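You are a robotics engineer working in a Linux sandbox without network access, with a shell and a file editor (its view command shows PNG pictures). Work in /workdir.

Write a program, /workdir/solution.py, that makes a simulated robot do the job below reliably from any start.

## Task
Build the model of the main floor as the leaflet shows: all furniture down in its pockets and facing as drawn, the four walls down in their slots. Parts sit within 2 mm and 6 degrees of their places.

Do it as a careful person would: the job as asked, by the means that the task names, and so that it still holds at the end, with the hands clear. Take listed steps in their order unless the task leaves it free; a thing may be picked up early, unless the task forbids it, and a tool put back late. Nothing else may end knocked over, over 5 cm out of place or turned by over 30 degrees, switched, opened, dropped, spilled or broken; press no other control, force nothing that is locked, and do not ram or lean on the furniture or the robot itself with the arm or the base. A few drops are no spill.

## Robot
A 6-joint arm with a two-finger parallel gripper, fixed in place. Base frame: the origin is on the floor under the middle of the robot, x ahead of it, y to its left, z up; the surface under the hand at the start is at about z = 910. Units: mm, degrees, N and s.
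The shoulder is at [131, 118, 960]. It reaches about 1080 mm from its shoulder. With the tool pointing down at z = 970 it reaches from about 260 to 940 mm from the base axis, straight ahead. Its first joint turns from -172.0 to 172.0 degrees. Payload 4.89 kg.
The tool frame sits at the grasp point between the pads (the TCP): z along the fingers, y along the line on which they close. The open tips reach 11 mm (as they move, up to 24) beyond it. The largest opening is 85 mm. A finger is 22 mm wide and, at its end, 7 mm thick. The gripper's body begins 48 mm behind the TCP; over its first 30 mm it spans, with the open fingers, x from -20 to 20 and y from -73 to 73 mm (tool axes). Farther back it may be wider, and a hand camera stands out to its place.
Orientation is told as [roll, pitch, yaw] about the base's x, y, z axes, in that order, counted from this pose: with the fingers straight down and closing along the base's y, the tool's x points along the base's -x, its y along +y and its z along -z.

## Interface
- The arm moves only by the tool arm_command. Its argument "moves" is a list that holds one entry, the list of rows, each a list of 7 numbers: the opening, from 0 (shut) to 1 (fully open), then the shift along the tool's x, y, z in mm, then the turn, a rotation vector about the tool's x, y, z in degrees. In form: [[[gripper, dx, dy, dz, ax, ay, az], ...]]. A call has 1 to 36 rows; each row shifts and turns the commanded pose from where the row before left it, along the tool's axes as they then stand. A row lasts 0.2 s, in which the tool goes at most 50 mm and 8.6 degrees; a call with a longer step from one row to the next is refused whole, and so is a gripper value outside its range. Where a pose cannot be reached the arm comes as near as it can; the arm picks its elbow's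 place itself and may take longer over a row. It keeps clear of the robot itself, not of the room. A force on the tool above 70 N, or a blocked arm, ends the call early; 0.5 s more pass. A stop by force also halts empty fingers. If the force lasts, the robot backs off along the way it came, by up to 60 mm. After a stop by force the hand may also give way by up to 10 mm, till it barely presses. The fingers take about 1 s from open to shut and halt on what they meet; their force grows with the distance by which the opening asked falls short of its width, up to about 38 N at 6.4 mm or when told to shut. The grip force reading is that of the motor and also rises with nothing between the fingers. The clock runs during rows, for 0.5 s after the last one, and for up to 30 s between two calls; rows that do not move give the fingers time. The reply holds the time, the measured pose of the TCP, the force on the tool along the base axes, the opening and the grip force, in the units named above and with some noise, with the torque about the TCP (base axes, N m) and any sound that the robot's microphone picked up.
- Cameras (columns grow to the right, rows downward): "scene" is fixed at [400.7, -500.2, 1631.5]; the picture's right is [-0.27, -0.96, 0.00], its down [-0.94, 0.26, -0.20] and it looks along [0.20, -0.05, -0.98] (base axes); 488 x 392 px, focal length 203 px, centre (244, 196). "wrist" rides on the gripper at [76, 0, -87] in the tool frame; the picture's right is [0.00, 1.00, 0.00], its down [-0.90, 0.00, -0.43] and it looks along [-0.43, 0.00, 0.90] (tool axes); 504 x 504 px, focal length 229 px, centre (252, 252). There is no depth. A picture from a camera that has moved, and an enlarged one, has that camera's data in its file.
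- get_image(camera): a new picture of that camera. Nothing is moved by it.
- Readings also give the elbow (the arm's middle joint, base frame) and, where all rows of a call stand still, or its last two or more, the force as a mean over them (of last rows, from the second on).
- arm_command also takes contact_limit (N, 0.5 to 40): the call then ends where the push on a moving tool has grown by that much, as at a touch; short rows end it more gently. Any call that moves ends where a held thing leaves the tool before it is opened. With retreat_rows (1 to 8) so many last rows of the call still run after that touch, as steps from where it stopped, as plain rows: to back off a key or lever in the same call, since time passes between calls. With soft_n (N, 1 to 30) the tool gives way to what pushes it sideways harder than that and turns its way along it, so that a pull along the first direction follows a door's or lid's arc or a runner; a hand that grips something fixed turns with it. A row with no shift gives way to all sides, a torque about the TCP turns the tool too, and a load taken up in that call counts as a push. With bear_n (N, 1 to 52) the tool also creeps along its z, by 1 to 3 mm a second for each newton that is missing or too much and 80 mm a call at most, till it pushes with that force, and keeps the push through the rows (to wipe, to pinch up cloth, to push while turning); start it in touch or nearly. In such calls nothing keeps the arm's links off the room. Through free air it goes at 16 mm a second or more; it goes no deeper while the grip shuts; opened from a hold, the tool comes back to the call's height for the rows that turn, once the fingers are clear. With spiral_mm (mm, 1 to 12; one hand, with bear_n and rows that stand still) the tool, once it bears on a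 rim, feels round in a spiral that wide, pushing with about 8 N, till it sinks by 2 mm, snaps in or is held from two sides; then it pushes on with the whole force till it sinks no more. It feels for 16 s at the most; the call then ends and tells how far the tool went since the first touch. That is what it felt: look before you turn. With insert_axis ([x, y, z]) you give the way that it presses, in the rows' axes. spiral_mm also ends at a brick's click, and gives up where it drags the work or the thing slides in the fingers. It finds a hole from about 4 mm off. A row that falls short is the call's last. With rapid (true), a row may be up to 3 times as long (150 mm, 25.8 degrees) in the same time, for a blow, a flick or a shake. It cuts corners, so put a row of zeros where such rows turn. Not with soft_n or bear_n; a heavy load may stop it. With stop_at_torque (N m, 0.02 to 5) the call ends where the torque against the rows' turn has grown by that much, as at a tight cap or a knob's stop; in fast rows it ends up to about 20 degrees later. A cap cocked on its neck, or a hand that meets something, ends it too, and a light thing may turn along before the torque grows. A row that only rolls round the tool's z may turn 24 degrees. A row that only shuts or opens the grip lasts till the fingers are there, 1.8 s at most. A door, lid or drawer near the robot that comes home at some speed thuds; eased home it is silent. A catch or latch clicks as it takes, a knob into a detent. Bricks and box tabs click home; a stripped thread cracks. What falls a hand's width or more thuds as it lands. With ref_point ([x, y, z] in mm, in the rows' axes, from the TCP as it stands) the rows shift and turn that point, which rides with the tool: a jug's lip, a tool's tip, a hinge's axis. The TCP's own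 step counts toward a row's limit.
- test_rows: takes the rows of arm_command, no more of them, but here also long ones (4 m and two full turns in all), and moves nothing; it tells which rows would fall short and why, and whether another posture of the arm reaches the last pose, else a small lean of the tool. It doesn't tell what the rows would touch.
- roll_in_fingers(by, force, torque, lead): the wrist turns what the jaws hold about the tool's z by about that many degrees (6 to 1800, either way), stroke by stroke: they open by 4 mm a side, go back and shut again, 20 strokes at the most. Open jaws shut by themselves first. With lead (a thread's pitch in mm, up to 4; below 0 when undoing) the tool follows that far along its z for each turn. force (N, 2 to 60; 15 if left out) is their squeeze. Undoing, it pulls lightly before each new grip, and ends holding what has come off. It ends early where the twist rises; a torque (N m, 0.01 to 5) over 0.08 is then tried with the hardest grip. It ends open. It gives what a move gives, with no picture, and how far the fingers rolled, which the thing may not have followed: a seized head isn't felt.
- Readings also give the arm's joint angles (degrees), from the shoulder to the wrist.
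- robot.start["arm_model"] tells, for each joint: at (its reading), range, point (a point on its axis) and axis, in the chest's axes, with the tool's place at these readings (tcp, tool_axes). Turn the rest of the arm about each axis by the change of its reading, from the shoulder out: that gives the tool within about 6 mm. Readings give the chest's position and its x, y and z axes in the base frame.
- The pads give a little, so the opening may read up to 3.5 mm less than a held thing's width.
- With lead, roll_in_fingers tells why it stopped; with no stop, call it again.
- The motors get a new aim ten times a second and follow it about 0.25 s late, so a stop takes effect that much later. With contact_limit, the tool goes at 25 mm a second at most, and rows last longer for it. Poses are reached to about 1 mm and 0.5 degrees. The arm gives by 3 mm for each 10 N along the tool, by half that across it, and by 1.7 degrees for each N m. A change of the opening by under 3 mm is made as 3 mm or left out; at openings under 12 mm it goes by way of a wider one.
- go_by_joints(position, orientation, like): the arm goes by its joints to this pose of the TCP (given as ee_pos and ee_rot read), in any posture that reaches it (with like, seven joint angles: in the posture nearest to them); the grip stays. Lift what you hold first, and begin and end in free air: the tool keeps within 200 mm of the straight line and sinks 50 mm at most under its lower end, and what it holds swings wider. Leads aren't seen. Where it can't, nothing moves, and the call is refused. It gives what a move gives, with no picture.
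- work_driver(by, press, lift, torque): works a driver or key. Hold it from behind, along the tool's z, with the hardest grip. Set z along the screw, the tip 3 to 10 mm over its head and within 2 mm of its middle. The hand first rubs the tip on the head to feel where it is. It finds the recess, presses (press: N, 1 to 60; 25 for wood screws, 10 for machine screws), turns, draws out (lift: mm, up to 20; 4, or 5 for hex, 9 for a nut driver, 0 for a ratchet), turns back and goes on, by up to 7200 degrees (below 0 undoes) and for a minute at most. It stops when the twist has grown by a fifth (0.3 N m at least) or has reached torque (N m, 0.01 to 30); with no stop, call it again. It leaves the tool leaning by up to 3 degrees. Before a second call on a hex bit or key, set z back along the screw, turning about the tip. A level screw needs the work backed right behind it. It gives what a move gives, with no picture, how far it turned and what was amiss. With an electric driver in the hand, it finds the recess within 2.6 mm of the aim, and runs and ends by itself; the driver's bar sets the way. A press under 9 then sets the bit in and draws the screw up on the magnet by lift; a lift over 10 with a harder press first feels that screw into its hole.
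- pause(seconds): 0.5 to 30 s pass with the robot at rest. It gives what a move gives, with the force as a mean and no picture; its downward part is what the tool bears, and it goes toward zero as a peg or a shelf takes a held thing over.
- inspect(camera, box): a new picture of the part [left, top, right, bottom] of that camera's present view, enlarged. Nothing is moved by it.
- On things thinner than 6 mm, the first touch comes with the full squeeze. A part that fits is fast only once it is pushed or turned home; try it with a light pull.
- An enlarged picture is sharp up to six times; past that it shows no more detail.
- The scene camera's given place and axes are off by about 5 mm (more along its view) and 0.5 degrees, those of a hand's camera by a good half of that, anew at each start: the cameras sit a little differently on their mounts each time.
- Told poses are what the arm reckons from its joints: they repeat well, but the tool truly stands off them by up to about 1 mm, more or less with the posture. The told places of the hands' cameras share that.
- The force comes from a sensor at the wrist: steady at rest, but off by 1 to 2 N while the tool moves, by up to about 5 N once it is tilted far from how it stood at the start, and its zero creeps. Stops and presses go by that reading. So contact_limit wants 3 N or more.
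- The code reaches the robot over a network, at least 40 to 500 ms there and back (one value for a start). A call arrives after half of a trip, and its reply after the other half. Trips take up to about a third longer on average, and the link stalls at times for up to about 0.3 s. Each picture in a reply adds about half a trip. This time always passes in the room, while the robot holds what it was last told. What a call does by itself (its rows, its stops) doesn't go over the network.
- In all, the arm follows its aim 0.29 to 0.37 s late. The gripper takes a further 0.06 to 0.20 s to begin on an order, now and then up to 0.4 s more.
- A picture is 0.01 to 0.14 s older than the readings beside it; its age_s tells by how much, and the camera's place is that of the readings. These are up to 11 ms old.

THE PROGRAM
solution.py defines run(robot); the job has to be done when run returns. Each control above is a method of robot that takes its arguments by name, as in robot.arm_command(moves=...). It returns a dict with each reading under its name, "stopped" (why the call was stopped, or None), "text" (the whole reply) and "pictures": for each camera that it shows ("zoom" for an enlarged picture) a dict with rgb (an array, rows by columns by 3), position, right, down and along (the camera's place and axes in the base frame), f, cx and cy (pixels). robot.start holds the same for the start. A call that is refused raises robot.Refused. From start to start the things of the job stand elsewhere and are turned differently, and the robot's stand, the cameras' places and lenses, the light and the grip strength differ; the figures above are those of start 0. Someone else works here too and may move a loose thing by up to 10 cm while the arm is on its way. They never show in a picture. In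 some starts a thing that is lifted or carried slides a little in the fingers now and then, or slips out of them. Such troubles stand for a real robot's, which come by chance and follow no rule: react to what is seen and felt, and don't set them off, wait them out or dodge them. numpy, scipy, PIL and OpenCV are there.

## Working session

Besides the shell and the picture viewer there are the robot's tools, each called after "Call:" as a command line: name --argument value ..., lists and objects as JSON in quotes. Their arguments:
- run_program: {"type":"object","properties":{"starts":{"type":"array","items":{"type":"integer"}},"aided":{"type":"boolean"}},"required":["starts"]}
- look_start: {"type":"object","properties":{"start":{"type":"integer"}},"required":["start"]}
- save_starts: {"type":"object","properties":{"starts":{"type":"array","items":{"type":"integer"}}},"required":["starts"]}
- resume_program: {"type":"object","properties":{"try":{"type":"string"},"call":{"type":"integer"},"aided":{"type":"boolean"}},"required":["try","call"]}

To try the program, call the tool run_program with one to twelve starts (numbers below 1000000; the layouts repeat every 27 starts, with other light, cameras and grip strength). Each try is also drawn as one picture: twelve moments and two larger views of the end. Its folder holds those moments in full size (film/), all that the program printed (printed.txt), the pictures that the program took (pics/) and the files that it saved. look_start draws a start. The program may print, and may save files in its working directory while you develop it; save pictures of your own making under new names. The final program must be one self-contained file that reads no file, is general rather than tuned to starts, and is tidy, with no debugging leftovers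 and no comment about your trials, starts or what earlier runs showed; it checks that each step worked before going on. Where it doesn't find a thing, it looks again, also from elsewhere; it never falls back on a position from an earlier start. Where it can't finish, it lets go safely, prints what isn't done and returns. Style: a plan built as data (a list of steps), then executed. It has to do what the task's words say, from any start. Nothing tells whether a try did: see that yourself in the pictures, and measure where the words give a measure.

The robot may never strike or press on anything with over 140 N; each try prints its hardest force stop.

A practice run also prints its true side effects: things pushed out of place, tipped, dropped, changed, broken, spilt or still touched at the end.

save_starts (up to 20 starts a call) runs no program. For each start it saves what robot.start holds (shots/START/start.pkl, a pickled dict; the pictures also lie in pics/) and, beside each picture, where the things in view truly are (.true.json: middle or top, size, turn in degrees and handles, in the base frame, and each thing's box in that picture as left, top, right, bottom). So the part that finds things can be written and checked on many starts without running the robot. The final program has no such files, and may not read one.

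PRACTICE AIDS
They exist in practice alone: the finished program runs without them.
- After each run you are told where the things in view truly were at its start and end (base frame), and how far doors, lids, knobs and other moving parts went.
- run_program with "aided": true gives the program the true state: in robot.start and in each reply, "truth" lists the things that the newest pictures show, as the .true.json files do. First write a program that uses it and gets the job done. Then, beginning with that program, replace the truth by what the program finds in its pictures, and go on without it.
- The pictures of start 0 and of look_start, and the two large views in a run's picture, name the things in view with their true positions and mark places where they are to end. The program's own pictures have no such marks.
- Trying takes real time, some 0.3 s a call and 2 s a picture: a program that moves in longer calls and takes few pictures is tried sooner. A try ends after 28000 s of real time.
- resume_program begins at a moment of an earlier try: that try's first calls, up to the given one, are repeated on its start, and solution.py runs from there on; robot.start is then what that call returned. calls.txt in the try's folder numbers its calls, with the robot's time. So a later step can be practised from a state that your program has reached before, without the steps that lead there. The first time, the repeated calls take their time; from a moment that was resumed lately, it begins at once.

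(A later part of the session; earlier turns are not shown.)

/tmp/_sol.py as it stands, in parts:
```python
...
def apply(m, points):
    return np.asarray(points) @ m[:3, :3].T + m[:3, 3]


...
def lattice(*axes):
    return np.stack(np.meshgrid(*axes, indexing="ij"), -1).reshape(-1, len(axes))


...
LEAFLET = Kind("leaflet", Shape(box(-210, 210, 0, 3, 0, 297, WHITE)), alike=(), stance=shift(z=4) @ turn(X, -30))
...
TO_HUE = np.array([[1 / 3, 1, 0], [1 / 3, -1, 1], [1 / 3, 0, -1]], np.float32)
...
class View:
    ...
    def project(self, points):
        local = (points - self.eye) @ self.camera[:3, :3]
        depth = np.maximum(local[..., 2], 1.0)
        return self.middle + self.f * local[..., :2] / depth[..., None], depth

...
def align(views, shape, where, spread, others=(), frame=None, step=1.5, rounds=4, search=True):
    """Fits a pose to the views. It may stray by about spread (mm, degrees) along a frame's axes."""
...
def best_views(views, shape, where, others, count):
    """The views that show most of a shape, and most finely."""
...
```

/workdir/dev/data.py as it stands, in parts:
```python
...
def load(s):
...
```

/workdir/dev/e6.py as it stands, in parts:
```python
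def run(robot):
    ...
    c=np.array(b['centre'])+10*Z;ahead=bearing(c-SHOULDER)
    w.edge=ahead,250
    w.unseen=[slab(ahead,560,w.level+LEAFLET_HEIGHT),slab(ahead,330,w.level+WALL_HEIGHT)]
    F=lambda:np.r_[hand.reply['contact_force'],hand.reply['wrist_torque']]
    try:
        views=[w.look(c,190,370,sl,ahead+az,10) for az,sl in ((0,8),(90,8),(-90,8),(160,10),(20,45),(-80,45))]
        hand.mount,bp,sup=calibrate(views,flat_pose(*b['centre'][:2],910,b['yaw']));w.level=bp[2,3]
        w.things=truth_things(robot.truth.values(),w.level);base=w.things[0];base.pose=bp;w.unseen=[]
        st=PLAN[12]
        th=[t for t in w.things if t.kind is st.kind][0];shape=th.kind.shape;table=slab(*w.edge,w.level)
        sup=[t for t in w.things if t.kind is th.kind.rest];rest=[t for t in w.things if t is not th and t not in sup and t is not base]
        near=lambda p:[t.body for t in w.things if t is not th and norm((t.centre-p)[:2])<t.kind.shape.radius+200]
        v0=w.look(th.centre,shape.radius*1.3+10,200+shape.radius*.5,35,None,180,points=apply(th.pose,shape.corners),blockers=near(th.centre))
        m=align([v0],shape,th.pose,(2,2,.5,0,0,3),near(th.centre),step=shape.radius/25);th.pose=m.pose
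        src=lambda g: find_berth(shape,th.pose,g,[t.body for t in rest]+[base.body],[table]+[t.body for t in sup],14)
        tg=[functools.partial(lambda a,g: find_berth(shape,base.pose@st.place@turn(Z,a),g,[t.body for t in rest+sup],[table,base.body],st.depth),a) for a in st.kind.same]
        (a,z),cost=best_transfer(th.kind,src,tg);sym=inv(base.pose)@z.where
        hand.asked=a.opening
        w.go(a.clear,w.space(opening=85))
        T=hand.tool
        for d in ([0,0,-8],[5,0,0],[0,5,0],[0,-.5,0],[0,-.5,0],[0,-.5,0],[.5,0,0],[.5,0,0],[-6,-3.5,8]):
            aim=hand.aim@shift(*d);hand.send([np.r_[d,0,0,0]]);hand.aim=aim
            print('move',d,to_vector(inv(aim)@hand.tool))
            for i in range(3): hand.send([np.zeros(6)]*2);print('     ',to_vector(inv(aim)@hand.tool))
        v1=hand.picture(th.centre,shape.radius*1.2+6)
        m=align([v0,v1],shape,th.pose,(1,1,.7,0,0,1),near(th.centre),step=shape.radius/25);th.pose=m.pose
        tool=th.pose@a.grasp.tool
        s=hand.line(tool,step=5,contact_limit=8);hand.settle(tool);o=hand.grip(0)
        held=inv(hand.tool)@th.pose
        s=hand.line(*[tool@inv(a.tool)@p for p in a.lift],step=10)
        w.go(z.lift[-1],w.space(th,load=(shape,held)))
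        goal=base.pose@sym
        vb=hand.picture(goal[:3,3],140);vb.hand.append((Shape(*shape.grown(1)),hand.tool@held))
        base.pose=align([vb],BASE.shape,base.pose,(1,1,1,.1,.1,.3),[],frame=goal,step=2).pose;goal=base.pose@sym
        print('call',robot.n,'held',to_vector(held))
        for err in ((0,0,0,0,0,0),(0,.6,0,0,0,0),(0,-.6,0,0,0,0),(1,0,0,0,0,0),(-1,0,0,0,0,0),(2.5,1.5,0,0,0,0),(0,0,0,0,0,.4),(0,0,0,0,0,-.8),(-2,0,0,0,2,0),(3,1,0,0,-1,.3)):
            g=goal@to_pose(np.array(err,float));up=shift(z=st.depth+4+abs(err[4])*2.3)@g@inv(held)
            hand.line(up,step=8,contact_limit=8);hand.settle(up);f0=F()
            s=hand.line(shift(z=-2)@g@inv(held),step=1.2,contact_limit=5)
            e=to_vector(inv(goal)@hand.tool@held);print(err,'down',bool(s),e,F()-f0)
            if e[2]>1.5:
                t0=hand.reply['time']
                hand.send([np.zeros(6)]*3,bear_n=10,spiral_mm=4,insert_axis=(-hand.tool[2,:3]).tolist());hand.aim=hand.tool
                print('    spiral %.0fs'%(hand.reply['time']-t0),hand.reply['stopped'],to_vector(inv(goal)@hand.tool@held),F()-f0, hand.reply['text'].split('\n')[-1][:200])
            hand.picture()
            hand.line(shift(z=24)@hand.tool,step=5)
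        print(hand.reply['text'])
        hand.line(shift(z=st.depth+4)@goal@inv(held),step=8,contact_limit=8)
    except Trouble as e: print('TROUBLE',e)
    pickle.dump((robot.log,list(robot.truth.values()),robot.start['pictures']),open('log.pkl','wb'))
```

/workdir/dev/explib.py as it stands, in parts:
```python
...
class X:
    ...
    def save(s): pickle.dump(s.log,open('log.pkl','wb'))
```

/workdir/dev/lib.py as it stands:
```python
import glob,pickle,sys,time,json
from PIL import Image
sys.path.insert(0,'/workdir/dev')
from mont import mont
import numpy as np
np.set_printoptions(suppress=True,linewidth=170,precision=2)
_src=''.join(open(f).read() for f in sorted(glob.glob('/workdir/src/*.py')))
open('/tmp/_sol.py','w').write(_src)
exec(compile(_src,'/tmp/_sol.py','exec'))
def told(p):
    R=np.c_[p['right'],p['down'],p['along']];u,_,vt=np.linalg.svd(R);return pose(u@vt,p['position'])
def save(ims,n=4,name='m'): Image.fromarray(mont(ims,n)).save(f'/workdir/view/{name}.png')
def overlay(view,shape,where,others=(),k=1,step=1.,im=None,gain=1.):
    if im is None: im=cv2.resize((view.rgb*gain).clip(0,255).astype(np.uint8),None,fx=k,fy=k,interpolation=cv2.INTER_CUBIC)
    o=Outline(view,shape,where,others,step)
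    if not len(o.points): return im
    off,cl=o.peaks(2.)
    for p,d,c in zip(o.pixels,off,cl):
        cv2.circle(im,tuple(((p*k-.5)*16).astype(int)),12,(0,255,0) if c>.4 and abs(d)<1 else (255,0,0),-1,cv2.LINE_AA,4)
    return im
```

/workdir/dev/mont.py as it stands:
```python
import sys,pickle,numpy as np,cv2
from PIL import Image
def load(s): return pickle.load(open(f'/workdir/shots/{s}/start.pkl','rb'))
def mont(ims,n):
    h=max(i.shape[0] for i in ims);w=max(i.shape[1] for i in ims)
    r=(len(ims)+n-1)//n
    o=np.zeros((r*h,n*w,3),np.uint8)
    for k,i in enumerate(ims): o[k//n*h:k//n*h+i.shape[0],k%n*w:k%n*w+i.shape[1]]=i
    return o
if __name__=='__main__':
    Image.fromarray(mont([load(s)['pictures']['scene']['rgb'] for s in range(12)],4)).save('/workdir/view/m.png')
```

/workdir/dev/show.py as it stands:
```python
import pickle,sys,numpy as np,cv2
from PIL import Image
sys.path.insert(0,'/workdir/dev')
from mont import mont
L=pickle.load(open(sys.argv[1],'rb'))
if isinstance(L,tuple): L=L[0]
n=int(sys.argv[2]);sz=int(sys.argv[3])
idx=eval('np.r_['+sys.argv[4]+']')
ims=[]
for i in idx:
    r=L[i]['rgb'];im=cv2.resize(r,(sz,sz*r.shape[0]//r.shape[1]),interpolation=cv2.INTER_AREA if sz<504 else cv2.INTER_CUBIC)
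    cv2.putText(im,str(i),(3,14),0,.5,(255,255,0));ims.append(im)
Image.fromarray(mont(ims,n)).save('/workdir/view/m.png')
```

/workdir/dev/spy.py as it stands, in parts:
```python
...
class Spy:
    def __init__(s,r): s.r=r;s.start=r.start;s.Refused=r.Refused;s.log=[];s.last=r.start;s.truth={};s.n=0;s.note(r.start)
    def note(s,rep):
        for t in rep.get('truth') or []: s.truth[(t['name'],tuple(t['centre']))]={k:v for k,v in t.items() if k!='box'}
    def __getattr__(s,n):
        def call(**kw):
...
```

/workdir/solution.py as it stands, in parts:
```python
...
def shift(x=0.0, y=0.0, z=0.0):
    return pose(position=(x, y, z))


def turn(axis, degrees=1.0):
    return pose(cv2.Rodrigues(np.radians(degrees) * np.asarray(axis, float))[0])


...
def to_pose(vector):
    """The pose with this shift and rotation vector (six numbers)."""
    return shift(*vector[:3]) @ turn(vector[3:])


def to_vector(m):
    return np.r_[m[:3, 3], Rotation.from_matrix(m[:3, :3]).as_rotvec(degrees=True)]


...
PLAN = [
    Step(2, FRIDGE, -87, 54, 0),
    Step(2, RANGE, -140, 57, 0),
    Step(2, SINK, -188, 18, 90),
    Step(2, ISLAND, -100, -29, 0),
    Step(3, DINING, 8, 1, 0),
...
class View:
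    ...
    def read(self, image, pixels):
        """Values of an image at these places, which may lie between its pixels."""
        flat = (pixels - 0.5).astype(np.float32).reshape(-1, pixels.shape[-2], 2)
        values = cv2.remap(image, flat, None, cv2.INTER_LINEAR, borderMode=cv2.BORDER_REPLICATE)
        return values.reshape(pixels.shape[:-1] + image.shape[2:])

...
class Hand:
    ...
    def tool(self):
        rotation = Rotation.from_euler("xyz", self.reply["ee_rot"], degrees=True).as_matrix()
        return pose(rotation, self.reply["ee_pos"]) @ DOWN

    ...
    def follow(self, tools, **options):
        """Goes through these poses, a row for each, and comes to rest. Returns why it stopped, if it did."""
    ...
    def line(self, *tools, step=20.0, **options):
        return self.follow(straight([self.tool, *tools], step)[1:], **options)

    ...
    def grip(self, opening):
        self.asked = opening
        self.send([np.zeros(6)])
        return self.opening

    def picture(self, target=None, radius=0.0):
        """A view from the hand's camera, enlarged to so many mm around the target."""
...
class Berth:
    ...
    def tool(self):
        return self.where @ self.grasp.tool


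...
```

Call:
run_program --starts '[0]' --aided true

```text
start 0: the program ran to its end; ended at 282 s after 118 calls; force stops 0; side effects: fm living is still touched; picture: runs/010_start0/film.png
truly, at the start (base frame, mm): model base middle [561.0, -380.0, 920.0], turned -136.0 degrees; model sink counter middle [633.0, -54.0, 935.0], turned 160.0 degrees; model range middle [999.0, -170.0, 935.0], turned -150.0 degrees; model fridge middle [198.0, -650.0, 947.0], turned 139.0 degrees; model island middle [949.0, -19.0, 931.0], turned 34.0 degrees; model dining table middle [967.0, -256.0, 928.0], turned -156.0 degrees; model chair middle [198.0, -794.0, 931.0], turned 90.0 degrees; model chair middle [281.0, -495.0, 931.0], turned -95.0 degrees; model chair middle [674.0, -133.0, 931.0], turned -83.0 degrees; model chair middle [838.0, -146.0, 931.0], turned 153.0 degrees; model sofa middle [428.0, -840.0, 929.0], turned 179.0 degrees; model coffee table middle [232.0, -419.0, 921.0], turned 17.0 degrees; model lamp table middle [431.0, -648.0, 933.0], turned 126.0 degrees; model mirror wall middle [631.0, -630.0, 977.0], turned -157.0 degrees; model cupboard wall middle [825.0, -382.0, 977.0], turned -130.0 degrees; model wide window wall middle [794.0, -224.0, 977.0], turned -26.0 degrees
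truly, at the end (base frame, mm): model base middle [561.0, -381.0, 920.0], turned -135.0 degrees; model sink counter middle [633.0, -54.0, 935.0], turned 160.0 degrees; model range middle [999.0, -170.0, 935.0], turned -150.0 degrees; model fridge middle [198.0, -650.0, 947.0], turned 139.0 degrees; model island middle [949.0, -19.0, 931.0], turned 34.0 degrees; model dining table middle [967.0, -256.0, 928.0], turned -156.0 degrees; model chair middle [198.0, -794.0, 931.0], turned 90.0 degrees; model chair middle [674.0, -133.0, 931.0], turned -83.0 degrees; model chair middle [838.0, -146.0, 931.0], turned 153.0 degrees; model sofa middle [428.0, -840.0, 929.0], turned 179.0 degrees; model coffee table middle [232.0, -419.0, 921.0], turned 17.0 degrees; model lamp table middle [431.0, -648.0, 933.0], turned 126.0 degrees; model mirror wall middle [559.0, -487.0, 1005.0], turned -135.0 degrees; model cupboard wall middle [825.0, -382.0, 977.0], turned -130.0 degrees; model wide window wall middle [794.0, -224.0, 977.0], turned -26.0 degrees; model three window wall middle [351.0, -619.0, 977.0], turned -39.0 degrees
rue [-0.15 -0.09  1.1  -0.1  -0.51 -0.12] [-0.8   0.5  -1.3   0.02 -0.12 -0.04]
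(2.5, 1.5, 0, 0, 0, 0) down True [ 2.68  1.31 10.52 -0.3  -0.01 -0.08] [-0.3   0.5   0.3   0.05 -0.16 -0.01]
    spiral 6s stopped in row 3: it sank and bears again, or is held from two sides; the commanded pose is now the measured one [ 6.13 -0.35  0.91 -0.21 -2.21 -0.2 ] [-0.4   0.7   0.6  -0.07 -0.01  0.03] stopped in row 3: it sank and bears again, or is held from two sides; the commanded pose is now the measured one
(0, 0, 0, 0, 0, 0.4) down True [ 1.05 -0.66  3.09 -0.   -0.71  0.17] [-0.2   1.    0.4  -0.16  0.   -0.05]
    spiral 15s stopped in row 3: it sank and bears again, or is held from two sides; the commanded pose is now the measured one [-5.07 -0.69 -6.39 -0.01  1.49  0.17] [-0.6   0.5   1.3  -0.12  0.04 -0.09] stopped in row 3: it sank and bears again, or is held from two sides; the commanded pose is now the measured one
(0, 0, 0, 0, 0, -0.8) down True [ 0.39  0.36  7.13  0.29  0.39 -0.69] [0.4  0.   0.4  0.   0.05 0.02]
    spiral 6s stopped in row 3: it sank and bears again, or is held from two sides; the commanded pose is now the measured one [ 3.65 -0.64 -1.11  0.88 -1.41 -0.28] [-1.1  -0.2   1.9   0.16 -0.26  0.02] stopped in row 3: it sank and bears again, or is held from two sides; the commanded pose is now the measured one
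(-2, 0, 0, 0, 2, 0) down True [-2.74 -0.16  3.34 -0.21  1.69  0.2 ] [ 0.1   0.1  -0.3   0.    0.05 -0.03]
    spiral 18s None [-2.51  0.71 -3.13  0.19  1.99 -0.27] [-0.9   1.4   7.2   0.13  0.12  0.31] chest axes: [[1.0, 0.0, 0.0002], [0.0, 1.0, -0.0002], [-0.0002, 0.0002, 1.0]]
(3, 1, 0, 0, -1, 0.3) down True [ 3.36  0.96  3.19  0.29 -1.01  0.32] [-0.6  -0.8   1.7   0.21 -0.01  0.03]
    spiral 4s stopped in row 3: it sank and bears again, or is held from two sides; the commanded pose is now the measured one [ 3.96  0.29 -3.4  -0.   -0.31  0.17] [-0.9  -0.6   2.6  -0.12  0.1  -0.01] stopped in row 3: it sank and bears again, or is held from two sides; the commanded pose is now the measured one
time: 280.7
ee_pos: [558.6, -487.8, 1058.2]
ee_rot: [-0.1, 9.8, -135.3]
contact_force: [-0.4, 0.4, -0.8]
mean force: [-0.68, 0.61, -0.93]
wrist_torque: [-0.06, -0.06, -0.01]
opening: 6.1
grip_force: 36.9
joint angles: [-58.8, 27.4, 0.0, 67.9, 92.9, 80.5, 76.3]
elbow: [167.2, -164.2, 1337.1]
joints allow a turn about the tool's z of: [90.0, -250.0]
chest position: [-0.0, 0.0, 960.0]
chest axes: [[1.0, 0.0, 0.0], [0.0, 1.0, 0.0], [0.0, 0.0, 1.0]]
```

```bash
cd /workdir; cut -c1-400 runs/010_start0/printed.txt | head -42
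```

```text
move [0, 0, -8] [-0.03 -1.11  0.82 -0.05 -0.04 -0.15]
      [-0.05 -1.25  0.62 -0.05  0.06 -0.15]
      [-0.05 -1.25  0.62 -0.05  0.06 -0.15]
      [-0.05 -1.25  0.62 -0.05  0.06 -0.15]
move [5, 0, 0] [-0.09 -0.29  0.18 -0.05 -0.04 -0.15]
      [-0.2  -0.33  0.27 -0.05  0.06 -0.15]
      [-0.1  -0.29  0.28 -0.05  0.06 -0.15]
      [-0.1  -0.29  0.28 -0.05  0.06 -0.15]
move [0, 5, 0] [ 0.4  -0.88 -0.24 -0.05 -0.04 -0.15]
      [ 0.2  -0.69  0.43 -0.05 -0.04 -0.15]
      [ 0.18 -0.69  0.53 -0.05 -0.04 -0.15]
      [ 0.18 -0.69  0.53 -0.05 -0.04 -0.15]
move [0, -0.5, 0] [ 0.18 -0.19  0.53 -0.05 -0.04 -0.15]
      [ 0.18 -0.19  0.53 -0.05 -0.04 -0.15]
      [ 0.18 -0.19  0.53 -0.05 -0.04 -0.15]
      [ 0.18 -0.19  0.53 -0.05 -0.04 -0.15]
move [0, -0.5, 0] [-0.06 -1.2   0.59 -0.05  0.06 -0.15]
      [-0.04 -1.2   0.49 -0.05 -0.04 -0.15]
      [-0.06 -1.2   0.59 -0.05  0.06 -0.15]
      [-0.06 -1.2   0.59 -0.05  0.06 -0.15]
move [0, -0.5, 0] [-0.06 -0.7   0.59 -0.05 -0.04 -0.15]
      [-0.06 -0.7   0.59 -0.05 -0.04 -0.15]
      [-0.06 -0.7   0.59 -0.05 -0.04 -0.15]
      [-0.06 -0.7   0.59 -0.05 -0.04 -0.15]
move [0.5, 0, 0] [-0.56 -0.7   0.59 -0.05 -0.04 -0.15]
      [-0.56 -0.7   0.59 -0.05 -0.04 -0.15]
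      [-0.56 -0.7   0.59 -0.05 -0.04 -0.15]
      [-0.56 -0.7   0.59 -0.05 -0.04 -0.15]
move [0.5, 0, 0] [ 0.26 -0.91  0.52 -0.05 -0.04 -0.15]
      [ 0.3  -1.01  0.53 -0.05  0.06 -0.15]
      [ 0.26 -0.91  0.52 -0.05  0.06 -0.15]
      [ 0.26 -0.91  0.52 -0.05 -0.04 -0.15]
move [-6, -3.5, 8] [ 0.33 -0.4   0.2   0.05  0.06 -0.15]
      [ 0.4  -0.36  0.32 -0.05 -0.04 -0.15]
      [ 0.4  -0.36  0.32 -0.05 -0.04 -0.15]
      [ 0.4  -0.36  0.32 -0.05  0.06 -0.15]
call 59 held [-18.46  -0.27 117.54  -0.1  169.9   -0.16]
(0, 0, 0, 0, 0, 0) down True [ 0.36 -0.08  5.41 -0.01 -0.11 -0.13] [-0.4  -0.8   0.7   0.13 -0.09  0.  ]
    spiral 10s stopped in row 3: it sank and bears again, or is held from two sides; the commanded pose is now the measured one [-4.34 -0.8  -1.24  0.68  1.89  0.03] [-1.   -1.1   2.    0.12 -0.06  0.  ] stopped in row 3: it sank and bears again, or is held from two sides; the commanded pose is now the measured one
(0, 0.6, 0, 0, 0, 0) down True [ 0.14 -0.09  4.6  -0.01 -0.41 -0.13] [ 0.5   0.    0.7   0.01  0.08 -0.04]
    spiral 10s stopped in row 3: it sank and bears again, or is held from two sides; the commanded pose is now the measured one [-3.62 -0.52 -1.89 -0.79  1.29 -0.08] [-0.4  -1.3   1.5   0.1   0.02 -0.05] stopped in row 3: it sank and bears again, or is held from two sides; the commanded pose is now the measured one
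(0, -0.6, 0, 0, 0, 0) down True [ 1.26 -0.25  4.69  0.19 -0.81 -0.17] [ 0.1   0.5   0.   -0.1   0.   -0.04]
```

```bash
cd /workdir; python3 dev/show.py runs/010_start0/log.pkl 4 400 7:19; sed -n 42,47p runs/010_start0/printed.txt | cut -c1-250
```

```text
(0, -0.6, 0, 0, 0, 0) down True [ 1.26 -0.25  4.69  0.19 -0.81 -0.17] [ 0.1   0.5   0.   -0.1   0.   -0.04]
    spiral 10s stopped in row 3: it sank and bears again, or is held from two sides; the commanded pose is now the measured one [-4.15 -0.66 -3.09  0.09  1.49 -0.15] [-0.5  -0.1   0.3  -0.1   0.01 -0.06] stopped in row 3: it sank and bears again, or 
(1, 0, 0, 0, 0, 0) down True [ 2.18 -0.51  2.79 -0.   -0.71  0.07] [-0.3   0.3   0.5  -0.02 -0.1  -0.02]
    spiral 17s None [ 2.17 -0.51  1.29 -0.   -0.91  0.37] [-1.4  -1.9   6.4   0.06  0.25 -0.35] chest axes: [[1.0, 0.0, 0.0002], [0.0, 1.0, -0.0001], [-0.0002, 0.0001, 1.0]]
(-1, 0, 0, 0, 0, 0) down True [-0.15 -0.09  1.1  -0.1  -0.51 -0.12] [-0.8   0.5  -1.3   0.02 -0.12 -0.04]
(2.5, 1.5, 0, 0, 0, 0) down True [ 2.68  1.31 10.52 -0.3  -0.01 -0.08] [-0.3   0.5   0.3   0.05 -0.16 -0.01]
```

View /workdir/view/m.png

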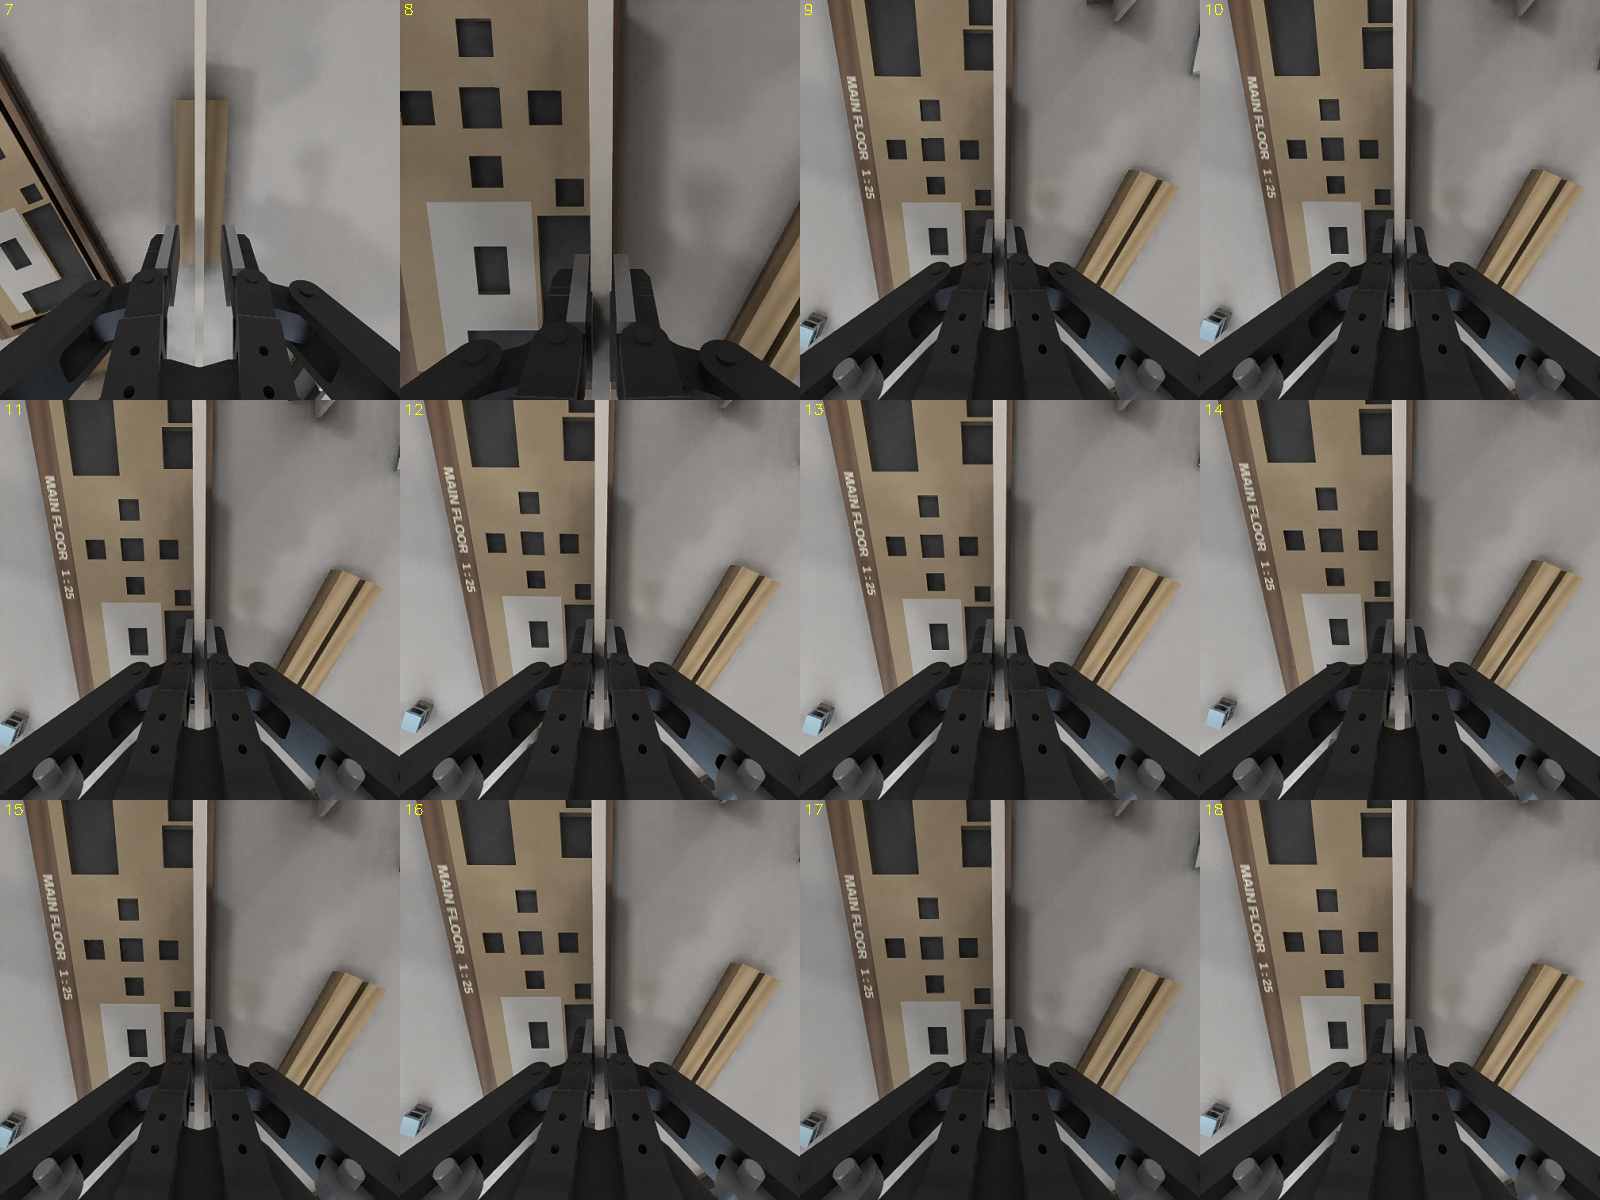

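```bash
cd /workdir; python3 - <<'EOF'
s=open('dev/e6.py').read()
a=s.index("        T=hand.tool\n");b=s.index("        v1=hand.picture")
s=s[:a]+s[b:]
a=s.index("        for err in");b=s.index("    except Trouble")
s=s[:a]+'''        half=shape.hi[0,0];M=lambda:np.array(hand.reply['mean force'])@goal[:3,:3]
        true_held=held
        for k,err in enumerate(((0,0,0,0,0,0),(0,.8,0,0,0,0),(0,-.8,0,0,0,0),(2,0,0,0,0,0),(-2,0,0,0,0,0),(1,.5,1.5,0,.5,.3),(-1,-.5,-1.5,0,-.5,.3),(0,0,0,0,0,-.6),(0,1.5,0,0,0,0))):
            g=goal@to_pose(np.array(err,float));side=1 if k%2 else -1
            def tipped(along,depth,raised,sway=0): return g@shift(side*(half-along),sway,12-depth)@turn(Y,side*np.degrees(raised/2/half))@shift(-side*half)@inv(held)
            hand.line(tipped(4,-3,9),step=8);f0=M()
            hand.follow([tipped(4,d,9,1.8*np.sin(i*np.pi/4)) for i,d in enumerate(np.linspace(-2,4,17))]+[tipped(4,d,9) for d in (5,6)])
            print(err,side,'in',M()-f0)
            fs=[]
            for along in np.arange(3,-5,-1.):
                hand.line(tipped(along,6,9));fs.append(-side*(M()-f0)[0])
                if fs[-1]>1.2: break
            print('    slide',np.array(fs),M()-f0)
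            hand.line(tipped(along,6,0),step=1.5);print('    level',M()-f0)
            s=hand.line(tipped(along+1,7,0),tipped(along+1,15,0),step=1.5,contact_limit=6)
            e=to_vector(inv(goal)@hand.tool@held);print('    down',bool(s),e,M()-f0 if 'mean force' in hand.reply else '')
            hand.picture();print('    TRUTH',[t['centre'] for t in robot.last_truth if t['name'] in('model '+st.kind.name,'model base')])
            hand.grip(14);hand.line(goal@inv(held));hand.grip(0);held=inv(hand.tool)@goal
            hand.line(shift(z=20)@hand.tool,step=5)
'''+s[b:]
s=s.replace("st=PLAN[12]","st=PLAN[12 if robot.start['truth'] and b['yaw']==-136 else 14]")
open('dev/e7.py','w').write(s)
s=open('dev/spy.py').read()
s=s.replace("    def note(s,rep):\n","    def note(s,rep):\n        s.last_truth=rep.get('truth') or []\n")
open('dev/spy.py','w').write(s)
EOF
cat src/*.py dev/spy.py dev/e7.py > solution.py
```

```text
(no output)
```

Call:
run_program --starts '[0,3]' --aided true

```text
start 0: the program ran to its end; ended at 301 s after 164 calls; force stops 0; side effects: fm living is still touched; picture: runs/011_start0/film.png
truly, at the start (base frame, mm): model base middle [561.0, -380.0, 920.0], turned -136.0 degrees; model sink counter middle [633.0, -54.0, 935.0], turned 160.0 degrees; model range middle [999.0, -170.0, 935.0], turned -150.0 degrees; model fridge middle [198.0, -650.0, 947.0], turned 139.0 degrees; model island middle [949.0, -19.0, 931.0], turned 34.0 degrees; model dining table middle [967.0, -256.0, 928.0], turned -156.0 degrees; model chair middle [198.0, -794.0, 931.0], turned 90.0 degrees; model chair middle [281.0, -495.0, 931.0], turned -95.0 degrees; model chair middle [674.0, -133.0, 931.0], turned -83.0 degrees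; model chair middle [838.0, -146.0, 931.0], turned 153.0 degrees; model sofa middle [428.0, -840.0, 929.0], turned 179.0 degrees; model coffee table middle [232.0, -419.0, 921.0], turned 17.0 degrees; model lamp table middle [431.0, -648.0, 933.0], turned 126.0 degrees; model mirror wall middle [631.0, -630.0, 977.0], turned -157.0 degrees; model cupboard wall middle [825.0, -382.0, 977.0], turned -130.0 degrees; model wide window wall middle [794.0, -224.0, 977.0], turned -26.0 degrees
truly, at the end (base frame, mm): model base middle [561.0, -380.0, 920.0], turned -136.0 degrees; model sink counter middle [633.0, -54.0, 935.0], turned 160.0 degrees; model range middle [999.0, -170.0, 935.0], turned -150.0 degrees; model fridge middle [198.0, -650.0, 947.0], turned 139.0 degrees; model island middle [949.0, -19.0, 931.0], turned 34.0 degrees; model dining table middle [967.0, -256.0, 928.0], turned -156.0 degrees; model chair middle [198.0, -794.0, 931.0], turned 90.0 degrees; model chair middle [674.0, -133.0, 931.0], turned -83.0 degrees; model chair middle [838.0, -146.0, 931.0], turned 153.0 degrees; model sofa middle [428.0, -840.0, 929.0], turned 179.0 degrees; model coffee table middle [232.0, -419.0, 921.0], turned 17.0 degrees; model lamp table middle [431.0, -648.0, 933.0], turned 126.0 degrees; model mirror wall middle [564.0, -484.0, 982.0], turned -136.0 degrees; model cupboard wall middle [825.0, -382.0, 977.0], turned -130.0 degrees; model wide window wall middle [794.0, -224.0, 977.0], turned -26.0 degrees; model three window wall middle [351.0, -619.0, 977.0], turned -39.0 degrees
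call 24 held [-18.56  -0.46 117.8   -0.53 169.8    0.1 ]
(0, 0, 0, 0, 0, 0) -1 in [ 0.43 -0.33  0.82]
    slide [0.46 1.36] [ 1.36 -1.8  -0.76]
    level [-1.76 -1.66  4.3 ]
    down True [ 3.24 -0.31  5.33 -0.09  0.09 -0.02] 
    TRUTH [[561.0, -380.0, 920.0], [558.0, -487.0, 985.0]]
(0, 0.8, 0, 0, 0, 0) 1 in [ 0.31 -0.27  0.56]
    slide [-0.44 -1.11 -0.96 -0.73  0.21 -0.33 -0.54 -0.04] [ 0.04  0.27 -0.81]
    level [ 0.08 -0.7   0.22]
    down True [ 3.59  0.4   0.39  0.   -0.2  -0.3 ] [ 3.06 -1.8   5.49]
    TRUTH [[561.0, -380.0, 920.0], [556.0, -490.0, 985.0]]
(0, -0.8, 0, 0, 0, 0) -1 in [ 0.67 -0.28  4.68]
    slide [ 0.82  0.52  0.11  0.03 -0.35 -0.03  0.07 -0.08] [-0.08  0.52  0.51]
    level [-0.88  0.4   1.98]
    down True [-3.32 -0.06  5.5   0.3   0.   -0.05] 
    TRUTH [[561.0, -380.0, 920.0], [559.0, -487.0, 991.0]]
(2, 0, 0, 0, 0, 0) 1 in [ 0.51 -0.36  0.68]
    slide [-0.36 -0.58  0.38  0.19 -0.23 -0.46 -0.25 -0.3 ] [ 0.3  -0.57 -0.34]
    level [ 0.16 -0.16  0.05]
    down True [ 5.08  0.11  0.2   0.   -0.1   0.1 ] [ 0.05 -1.41  6.27]
    TRUTH [[561.0, -380.0, 920.0], [556.0, -490.0, 985.0]]
(-2, 0, 0, 0, 0, 0) -1 in [-0.91 -0.31  0.78]
    slide [-0.06 -0.15 -0.17  0.09  0.09  0.   -0.26 -0.14] [-0.14  0.13 -0.24]
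    level [-0.43  0.39  0.88]
    down True [-4.54 -0.11  2.09 -0.1  -0.2   0.12] 
    TRUTH [[561.0, -380.0, 920.0], [560.0, -486.0, 985.0]]
(1, 0.5, 1.5, 0, 0.5, 0.3) 1 in [0.04 1.24 0.51]
    slide [-0.73 -0.93 -0.48 -0.57 -0.53 -0.41  0.08  0.25] [-0.25  0.51  0.22]
    level [0.1  0.94 0.18]
    down False [ 5.09 -0.17 -0.    0.   -0.1   0.1 ] [-0.94  0.26  4.16]
    TRUTH [[561.0, -380.0, 920.0], [556.0, -490.0, 985.0]]
(-1, -0.5, -1.5, 0, -0.5, 0.3) -1 in [1.7  0.04 4.48]
    slide [1.11 0.37 0.04 0.12 0.48 0.89 0.14 0.45] [0.45 0.53 0.16]
    level [0.41 0.29 0.84]
    down False [-4.75 -0.49 -3.71  0.1  -0.4   0.18] [-1.62  1.92  2.34]
    TRUTH [[561.0, -380.0, 920.0], [561.0, -484.0, 981.0]]
(0, 0, 0, 0, 0, -0.6) 1 in [-0.81 -0.16  0.33]
    slide [0.93 1.16 0.97 2.25] [-2.25 -0.93 -0.19]
    level [-1.63 -0.93  0.67]
    down True [-0.08  0.15 -0.1   0.   -0.1  -0.3 ] [-0.25 -1.04  5.74]
    TRUTH [[561.0, -380.0, 920.0], [563.0, -484.0, 979.0]]
(0, 1.5, 0, 0, 0, 0) -1 in [ 0.16 -1.24  2.29]
    slide [-0.73 -0.86  1.01  1.19  1.29] [ 1.29 -2.23  1.16]
    level [ 2.06 -0.33  1.77]
    down True [-0.93  1.49  0.   -0.1   0.1  -0.08] 
    TRUTH [[561.0, -380.0, 920.0], [564.0, -484.0, 979.0]]

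start 3: the program ran to its end; ended at 324 s after 150 calls; force stops 0; side effects: fm window is still touched; picture: runs/011_start3/film.png
truly, at the start (base frame, mm): model base middle [535.0, -25.0, 920.0], turned -124.0 degrees; model sink counter middle [655.0, 466.0, 935.0], turned -121.0 degrees; model range middle [404.0, 410.0, 935.0], turned -13.0 degrees; model fridge middle [954.0, -354.0, 947.0], turned 82.0 degrees; model island middle [788.0, 366.0, 931.0], turned 117.0 degrees; model dining table middle [676.0, 366.0, 928.0], turned -120.0 degrees; model chair middle [680.0, -435.0, 931.0], turned -159.0 degrees; model chair middle [511.0, 345.0, 931.0], turned -137.0 degrees; model chair middle [425.0, 294.0, 931.0], turned -26.0 degrees; model sofa middle [773.0, -374.0, 929.0], turned 2.0 degrees; model coffee table middle [598.0, -426.0, 921.0], turned -55.0 degrees; model lamp table middle [658.0, -516.0, 933.0], turned -86.0 degrees; model mirror wall middle [793.0, -128.0, 977.0], turned -93.0 degrees; model cupboard wall middle [802.0, 85.0, 977.0], turned -83.0 degrees; model wide window wall middle [700.0, 264.0, 977.0], turned 18.0 degrees; model three window wall middle [588.0, -334.0, 977.0], turned 23.0 degrees
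truly, at the end (base frame, mm): model base middle [535.0, -24.0, 920.0], turned -124.0 degrees; model sink counter middle [655.0, 466.0, 935.0], turned -121.0 degrees; model range middle [404.0, 410.0, 935.0], turned -13.0 degrees; model fridge middle [954.0, -354.0, 947.0], turned 82.0 degrees; model island middle [788.0, 366.0, 931.0], turned 117.0 degrees; model dining table middle [676.0, 366.0, 928.0], turned -120.0 degrees; model chair middle [680.0, -435.0, 931.0], turned -159.0 degrees; model chair middle [511.0, 345.0, 931.0], turned -137.0 degrees; model chair middle [425.0, 294.0, 931.0], turned -26.0 degrees; model sofa middle [773.0, -374.0, 929.0], turned 2.0 degrees; model coffee table middle [598.0, -426.0, 921.0], turned -55.0 degrees; model lamp table middle [658.0, -516.0, 933.0], turned -86.0 degrees; model mirror wall middle [793.0, -128.0, 977.0], turned -93.0 degrees; model cupboard wall middle [802.0, 85.0, 977.0], turned -83.0 degrees; model wide window wall middle [652.0, 145.0, 1005.0], turned -34.0 degrees; model three window wall middle [588.0, -334.0, 977.0], turned 23.0 degrees
call 22 held [  0.44  -0.02 119.34  -0.13 179.8   -0.16]
(0, 0, 0, 0, 0, 0) -1 in [-0.27 -0.14 -0.38]
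    slide [-0.12  0.01 -0.03 -0.04  2.49] [ 2.49 -0.35  0.57]
    level [1.13 0.17 0.72]
    down True [-0.85  0.11  0.35  0.09  0.17  0.07] 
    TRUTH [[535.0, -25.0, 920.0], [653.0, 144.0, 979.0]]
(0, 0.8, 0, 0, 0, 0) 1 in [0.4  0.52 0.23]
    slide [-0.33  0.12  0.04 -0.07  1.26] [-1.26 -0.32 -0.63]
    level [-1.    1.01 -0.2 ]
    down True [ 0.63  0.33  0.1  -0.2  -0.2   0.2 ] 
    TRUTH [[535.0, -25.0, 920.0], [654.0, 144.0, 979.0]]
(0, -0.8, 0, 0, 0, 0) -1 in [ 2.66 -0.17 11.08]
    slide [3.76] [ 3.76 -0.12 12.44]
    level [ 1.73 -0.73  9.91]
    down True [ 3.03 -0.22  4.5   0.2  -0.2  -0.3 ] 
    TRUTH [[535.0, -25.0, 920.0], [653.0, 144.0, 985.0]]
(2, 0, 0, 0, 0, 0) 1 in [0.11 0.46 0.14]
    slide [-0.21 -0.26  0.15  0.09  0.03 -0.27 -0.33 -0.41] [ 0.41  0.12 -0.01]
    level [ 0.61 -0.01  0.03]
    down False [ 5.98  0.12 -0.61 -0.09 -0.6   0.1 ] [-1.17  0.44  5.2 ]
    TRUTH [[535.0, -25.0, 920.0], [657.0, 141.0, 984.0]]
(-2, 0, 0, 0, 0, 0) -1 in [-0.24  0.58  0.48]
    slide [-0.16  0.45  1.85] [1.85 1.73 1.56]
    level [3.01 1.61 2.1 ]
    down True [-1.55 -0.04  0.11 -0.    0.3  -0.1 ] [1.11 1.18 6.88]
    TRUTH [[535.0, -24.0, 920.0], [652.0, 144.0, 979.0]]
(1, 0.5, 1.5, 0, 0.5, 0.3) 1 in [-2.45  0.01  9.26]
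    slide [6.04] [-6.04  0.1  15.65]
    level [-3.64 -0.96 10.94]
    down True [-1.82  0.23  5.   -0.    0.1   0.2 ] 
    TRUTH [[535.0, -24.0, 920.0], [653.0, 144.0, 985.0]]
(-1, -0.5, -1.5, 0, -0.5, 0.3) -1 in [-0.7   0.65  0.5 ]
    slide [ 0.42  0.43  0.8   0.8  -0.02  1.11  1.04 -0.04] [-0.04  1.76 -0.47]
    level [-0.71  1.83  0.61]
    down True [-3.39 -0.49  0.49 -0.19 -0.5   0.3 ] 
    TRUTH [[535.0, -24.0, 920.0], [650.0, 146.0, 985.0]]
(0, 0, 0, 0, 0, -0.6) 1 in [0.44 0.12 0.12]
    slide [-0.16 -0.1  -0.05 -0.11 -0.06  0.13 -0.06  0.23] [-0.23  0.13 -0.11]
    level [-0.24 -1.42  0.29]
    down True [ 3.01  0.46  0.3   0.   -0.2  -0.5 ] [-0.19 -0.4   6.34]
    TRUTH [[535.0, -24.0, 920.0], [654.0, 144.0, 985.0]]
(0, 1.5, 0, 0, 0, 0) -1 in [-0.5  -0.81  0.7 ]
    slide [0.09 0.91 0.64 0.57 0.2  0.08 0.01 0.62] [ 0.62 -2.45  0.32]
    level [-0.93 -2.74  0.59]
    down True [-2.25  0.98  0.3  -0.2  -0.   -0.3 ] 
    TRUTH [[535.0, -24.0, 920.0], [652.0, 146.0, 985.0]]
```

```bash
cd /workdir; cut -c1-200 runs/011_start*/printed.txt
```

```text
call 24 held [-18.56  -0.46 117.8   -0.53 169.8    0.1 ]
(0, 0, 0, 0, 0, 0) -1 in [ 0.43 -0.33  0.82]
    slide [0.46 1.36] [ 1.36 -1.8  -0.76]
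    level [-1.76 -1.66  4.3 ]
    down True [ 3.24 -0.31  5.33 -0.09  0.09 -0.02] 
    TRUTH [[561.0, -380.0, 920.0], [558.0, -487.0, 985.0]]
(0, 0.8, 0, 0, 0, 0) 1 in [ 0.31 -0.27  0.56]
    slide [-0.44 -1.11 -0.96 -0.73  0.21 -0.33 -0.54 -0.04] [ 0.04  0.27 -0.81]
    level [ 0.08 -0.7   0.22]
    down True [ 3.59  0.4   0.39  0.   -0.2  -0.3 ] [ 3.06 -1.8   5.49]
    TRUTH [[561.0, -380.0, 920.0], [556.0, -490.0, 985.0]]
(0, -0.8, 0, 0, 0, 0) -1 in [ 0.67 -0.28  4.68]
    slide [ 0.82  0.52  0.11  0.03 -0.35 -0.03  0.07 -0.08] [-0.08  0.52  0.51]
    level [-0.88  0.4   1.98]
    down True [-3.32 -0.06  5.5   0.3   0.   -0.05] 
    TRUTH [[561.0, -380.0, 920.0], [559.0, -487.0, 991.0]]
(2, 0, 0, 0, 0, 0) 1 in [ 0.51 -0.36  0.68]
    slide [-0.36 -0.58  0.38  0.19 -0.23 -0.46 -0.25 -0.3 ] [ 0.3  -0.57 -0.34]
    level [ 0.16 -0.16  0.05]
    down True [ 5.08  0.11  0.2   0.   -0.1   0.1 ] [ 0.05 -1.41  6.27]
    TRUTH [[561.0, -380.0, 920.0], [556.0, -490.0, 985.0]]
(-2, 0, 0, 0, 0, 0) -1 in [-0.91 -0.31  0.78]
    slide [-0.06 -0.15 -0.17  0.09  0.09  0.   -0.26 -0.14] [-0.14  0.13 -0.24]
    level [-0.43  0.39  0.88]
    down True [-4.54 -0.11  2.09 -0.1  -0.2   0.12] 
    TRUTH [[561.0, -380.0, 920.0], [560.0, -486.0, 985.0]]
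(1, 0.5, 1.5, 0, 0.5, 0.3) 1 in [0.04 1.24 0.51]
    slide [-0.73 -0.93 -0.48 -0.57 -0.53 -0.41  0.08  0.25] [-0.25  0.51  0.22]
    level [0.1  0.94 0.18]
    down False [ 5.09 -0.17 -0.    0.   -0.1   0.1 ] [-0.94  0.26  4.16]
    TRUTH [[561.0, -380.0, 920.0], [556.0, -490.0, 985.0]]
(-1, -0.5, -1.5, 0, -0.5, 0.3) -1 in [1.7  0.04 4.48]
    slide [1.11 0.37 0.04 0.12 0.48 0.89 0.14 0.45] [0.45 0.53 0.16]
    level [0.41 0.29 0.84]
    down False [-4.75 -0.49 -3.71  0.1  -0.4   0.18] [-1.62  1.92  2.34]
    TRUTH [[561.0, -380.0, 920.0], [561.0, -484.0, 981.0]]
(0, 0, 0, 0, 0, -0.6) 1 in [-0.81 -0.16  0.33]
    slide [0.93 1.16 0.97 2.25] [-2.25 -0.93 -0.19]
    level [-1.63 -0.93  0.67]
    down True [-0.08  0.15 -0.1   0.   -0.1  -0.3 ] [-0.25 -1.04  5.74]
    TRUTH [[561.0, -380.0, 920.0], [563.0, -484.0, 979.0]]
(0, 1.5, 0, 0, 0, 0) -1 in [ 0.16 -1.24  2.29]
    slide [-0.73 -0.86  1.01  1.19  1.29] [ 1.29 -2.23  1.16]
    level [ 2.06 -0.33  1.77]
    down True [-0.93  1.49  0.   -0.1   0.1  -0.08] 
    TRUTH [[561.0, -380.0, 920.0], [564.0, -484.0, 979.0]]
call 22 held [  0.44  -0.02 119.34  -0.13 179.8   -0.16]
(0, 0, 0, 0, 0, 0) -1 in [-0.27 -0.14 -0.38]
    slide [-0.12  0.01 -0.03 -0.04  2.49] [ 2.49 -0.35  0.57]
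    level [1.13 0.17 0.72]
    down True [-0.85  0.11  0.35  0.09  0.17  0.07] 
    TRUTH [[535.0, -25.0, 920.0], [653.0, 144.0, 979.0]]
(0, 0.8, 0, 0, 0, 0) 1 in [0.4  0.52 0.23]
    slide [-0.33  0.12  0.04 -0.07  1.26] [-1.26 -0.32 -0.63]
    level [-1.    1.01 -0.2 ]
    down True [ 0.63  0.33  0.1  -0.2  -0.2   0.2 ] 
    TRUTH [[535.0, -25.0, 920.0], [654.0, 144.0, 979.0]]
(0, -0.8, 0, 0, 0, 0) -1 in [ 2.66 -0.17 11.08]
    slide [3.76] [ 3.76 -0.12 12.44]
    level [ 1.73 -0.73  9.91]
    down True [ 3.03 -0.22  4.5   0.2  -0.2  -0.3 ] 
    TRUTH [[535.0, -25.0, 920.0], [653.0, 144.0, 985.0]]
(2, 0, 0, 0, 0, 0) 1 in [0.11 0.46 0.14]
    slide [-0.21 -0.26  0.15  0.09  0.03 -0.27 -0.33 -0.41] [ 0.41  0.12 -0.01]
    level [ 0.61 -0.01  0.03]
    down False [ 5.98  0.12 -0.61 -0.09 -0.6   0.1 ] [-1.17  0.44  5.2 ]
    TRUTH [[535.0, -25.0, 920.0], [657.0, 141.0, 984.0]]
(-2, 0, 0, 0, 0, 0) -1 in [-0.24  0.58  0.48]
    slide [-0.16  0.45  1.85] [1.85 1.73 1.56]
    level [3.01 1.61 2.1 ]
    down True [-1.55 -0.04  0.11 -0.    0.3  -0.1 ] [1.11 1.18 6.88]
    TRUTH [[535.0, -24.0, 920.0], [652.0, 144.0, 979.0]]
(1, 0.5, 1.5, 0, 0.5, 0.3) 1 in [-2.45  0.01  9.26]
    slide [6.04] [-6.04  0.1  15.65]
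    level [-3.64 -0.96 10.94]
    down True [-1.82  0.23  5.   -0.    0.1   0.2 ] 
    TRUTH [[535.0, -24.0, 920.0], [653.0, 144.0, 985.0]]
(-1, -0.5, -1.5, 0, -0.5, 0.3) -1 in [-0.7   0.65  0.5 ]
    slide [ 0.42  0.43  0.8   0.8  -0.02  1.11  1.04 -0.04] [-0.04  1.76 -0.47]
    level [-0.71  1.83  0.61]
    down True [-3.39 -0.49  0.49 -0.19 -0.5   0.3 ] 
    TRUTH [[535.0, -24.0, 920.0], [650.0, 146.0, 985.0]]
(0, 0, 0, 0, 0, -0.6) 1 in [0.44 0.12 0.12]
    slide [-0.16 -0.1  -0.05 -0.11 -0.06  0.13 -0.06  0.23] [-0.23  0.13 -0.11]
    level [-0.24 -1.42  0.29]
    down True [ 3.01  0.46  0.3   0.   -0.2  -0.5 ] [-0.19 -0.4   6.34]
    TRUTH [[535.0, -24.0, 920.0], [654.0, 144.0, 985.0]]
(0, 1.5, 0, 0, 0, 0) -1 in [-0.5  -0.81  0.7 ]
    slide [0.09 0.91 0.64 0.57 0.2  0.08 0.01 0.62] [ 0.62 -2.45  0.32]
    level [-0.93 -2.74  0.59]
    down True [-2.25  0.98  0.3  -0.2  -0.   -0.3 ] 
    TRUTH [[535.0, -24.0, 920.0], [652.0, 146.0, 985.0]]
```

```bash
cd /workdir; cat > dev/t7.py <<'EOF'
exec(open('/workdir/dev/data.py').read())
ims=[]
for s in (0,10,19):
    vs,T,start=load(s);L=[t for t in T if t.kind is LEAFLET]
    if not L: print('none',s);continue
    L=L[0];bv=best_views(vs,LEAFLET.shape,L.pose,[],2)
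    m=align(bv,LEAFLET.shape,L.pose,(5,5,5,1,1,1),step=6);print(s,to_vector(inv(L.pose)@m.pose),m.support)
    v=bv[0];g=lattice(np.arange(320,-20,-.8),np.arange(-230,230,.8));P=apply(m.pose,np.c_[g[:,1],0*g[:,0],g[:,0]])
    px=v.project(P)[0].reshape(425,575,2);ims.append(v.read(v.rgb,px));ims.append(overlay(v,LEAFLET.shape,m.pose,step=6))
    h=v.read(v.hue,px);print(np.exp(np.median(h[100:400,50:500].reshape(-1,3),0)@inv(TO_HUE)))
save(ims[::2]+ims[1::2],3)
EOF
python3 dev/t7.py
```

```text
none 0
none 10
19 [ 0.15 -0.7   3.57 -0.11  0.19 -0.33] 0.9733322691842654
[1. 1. 1.]
```

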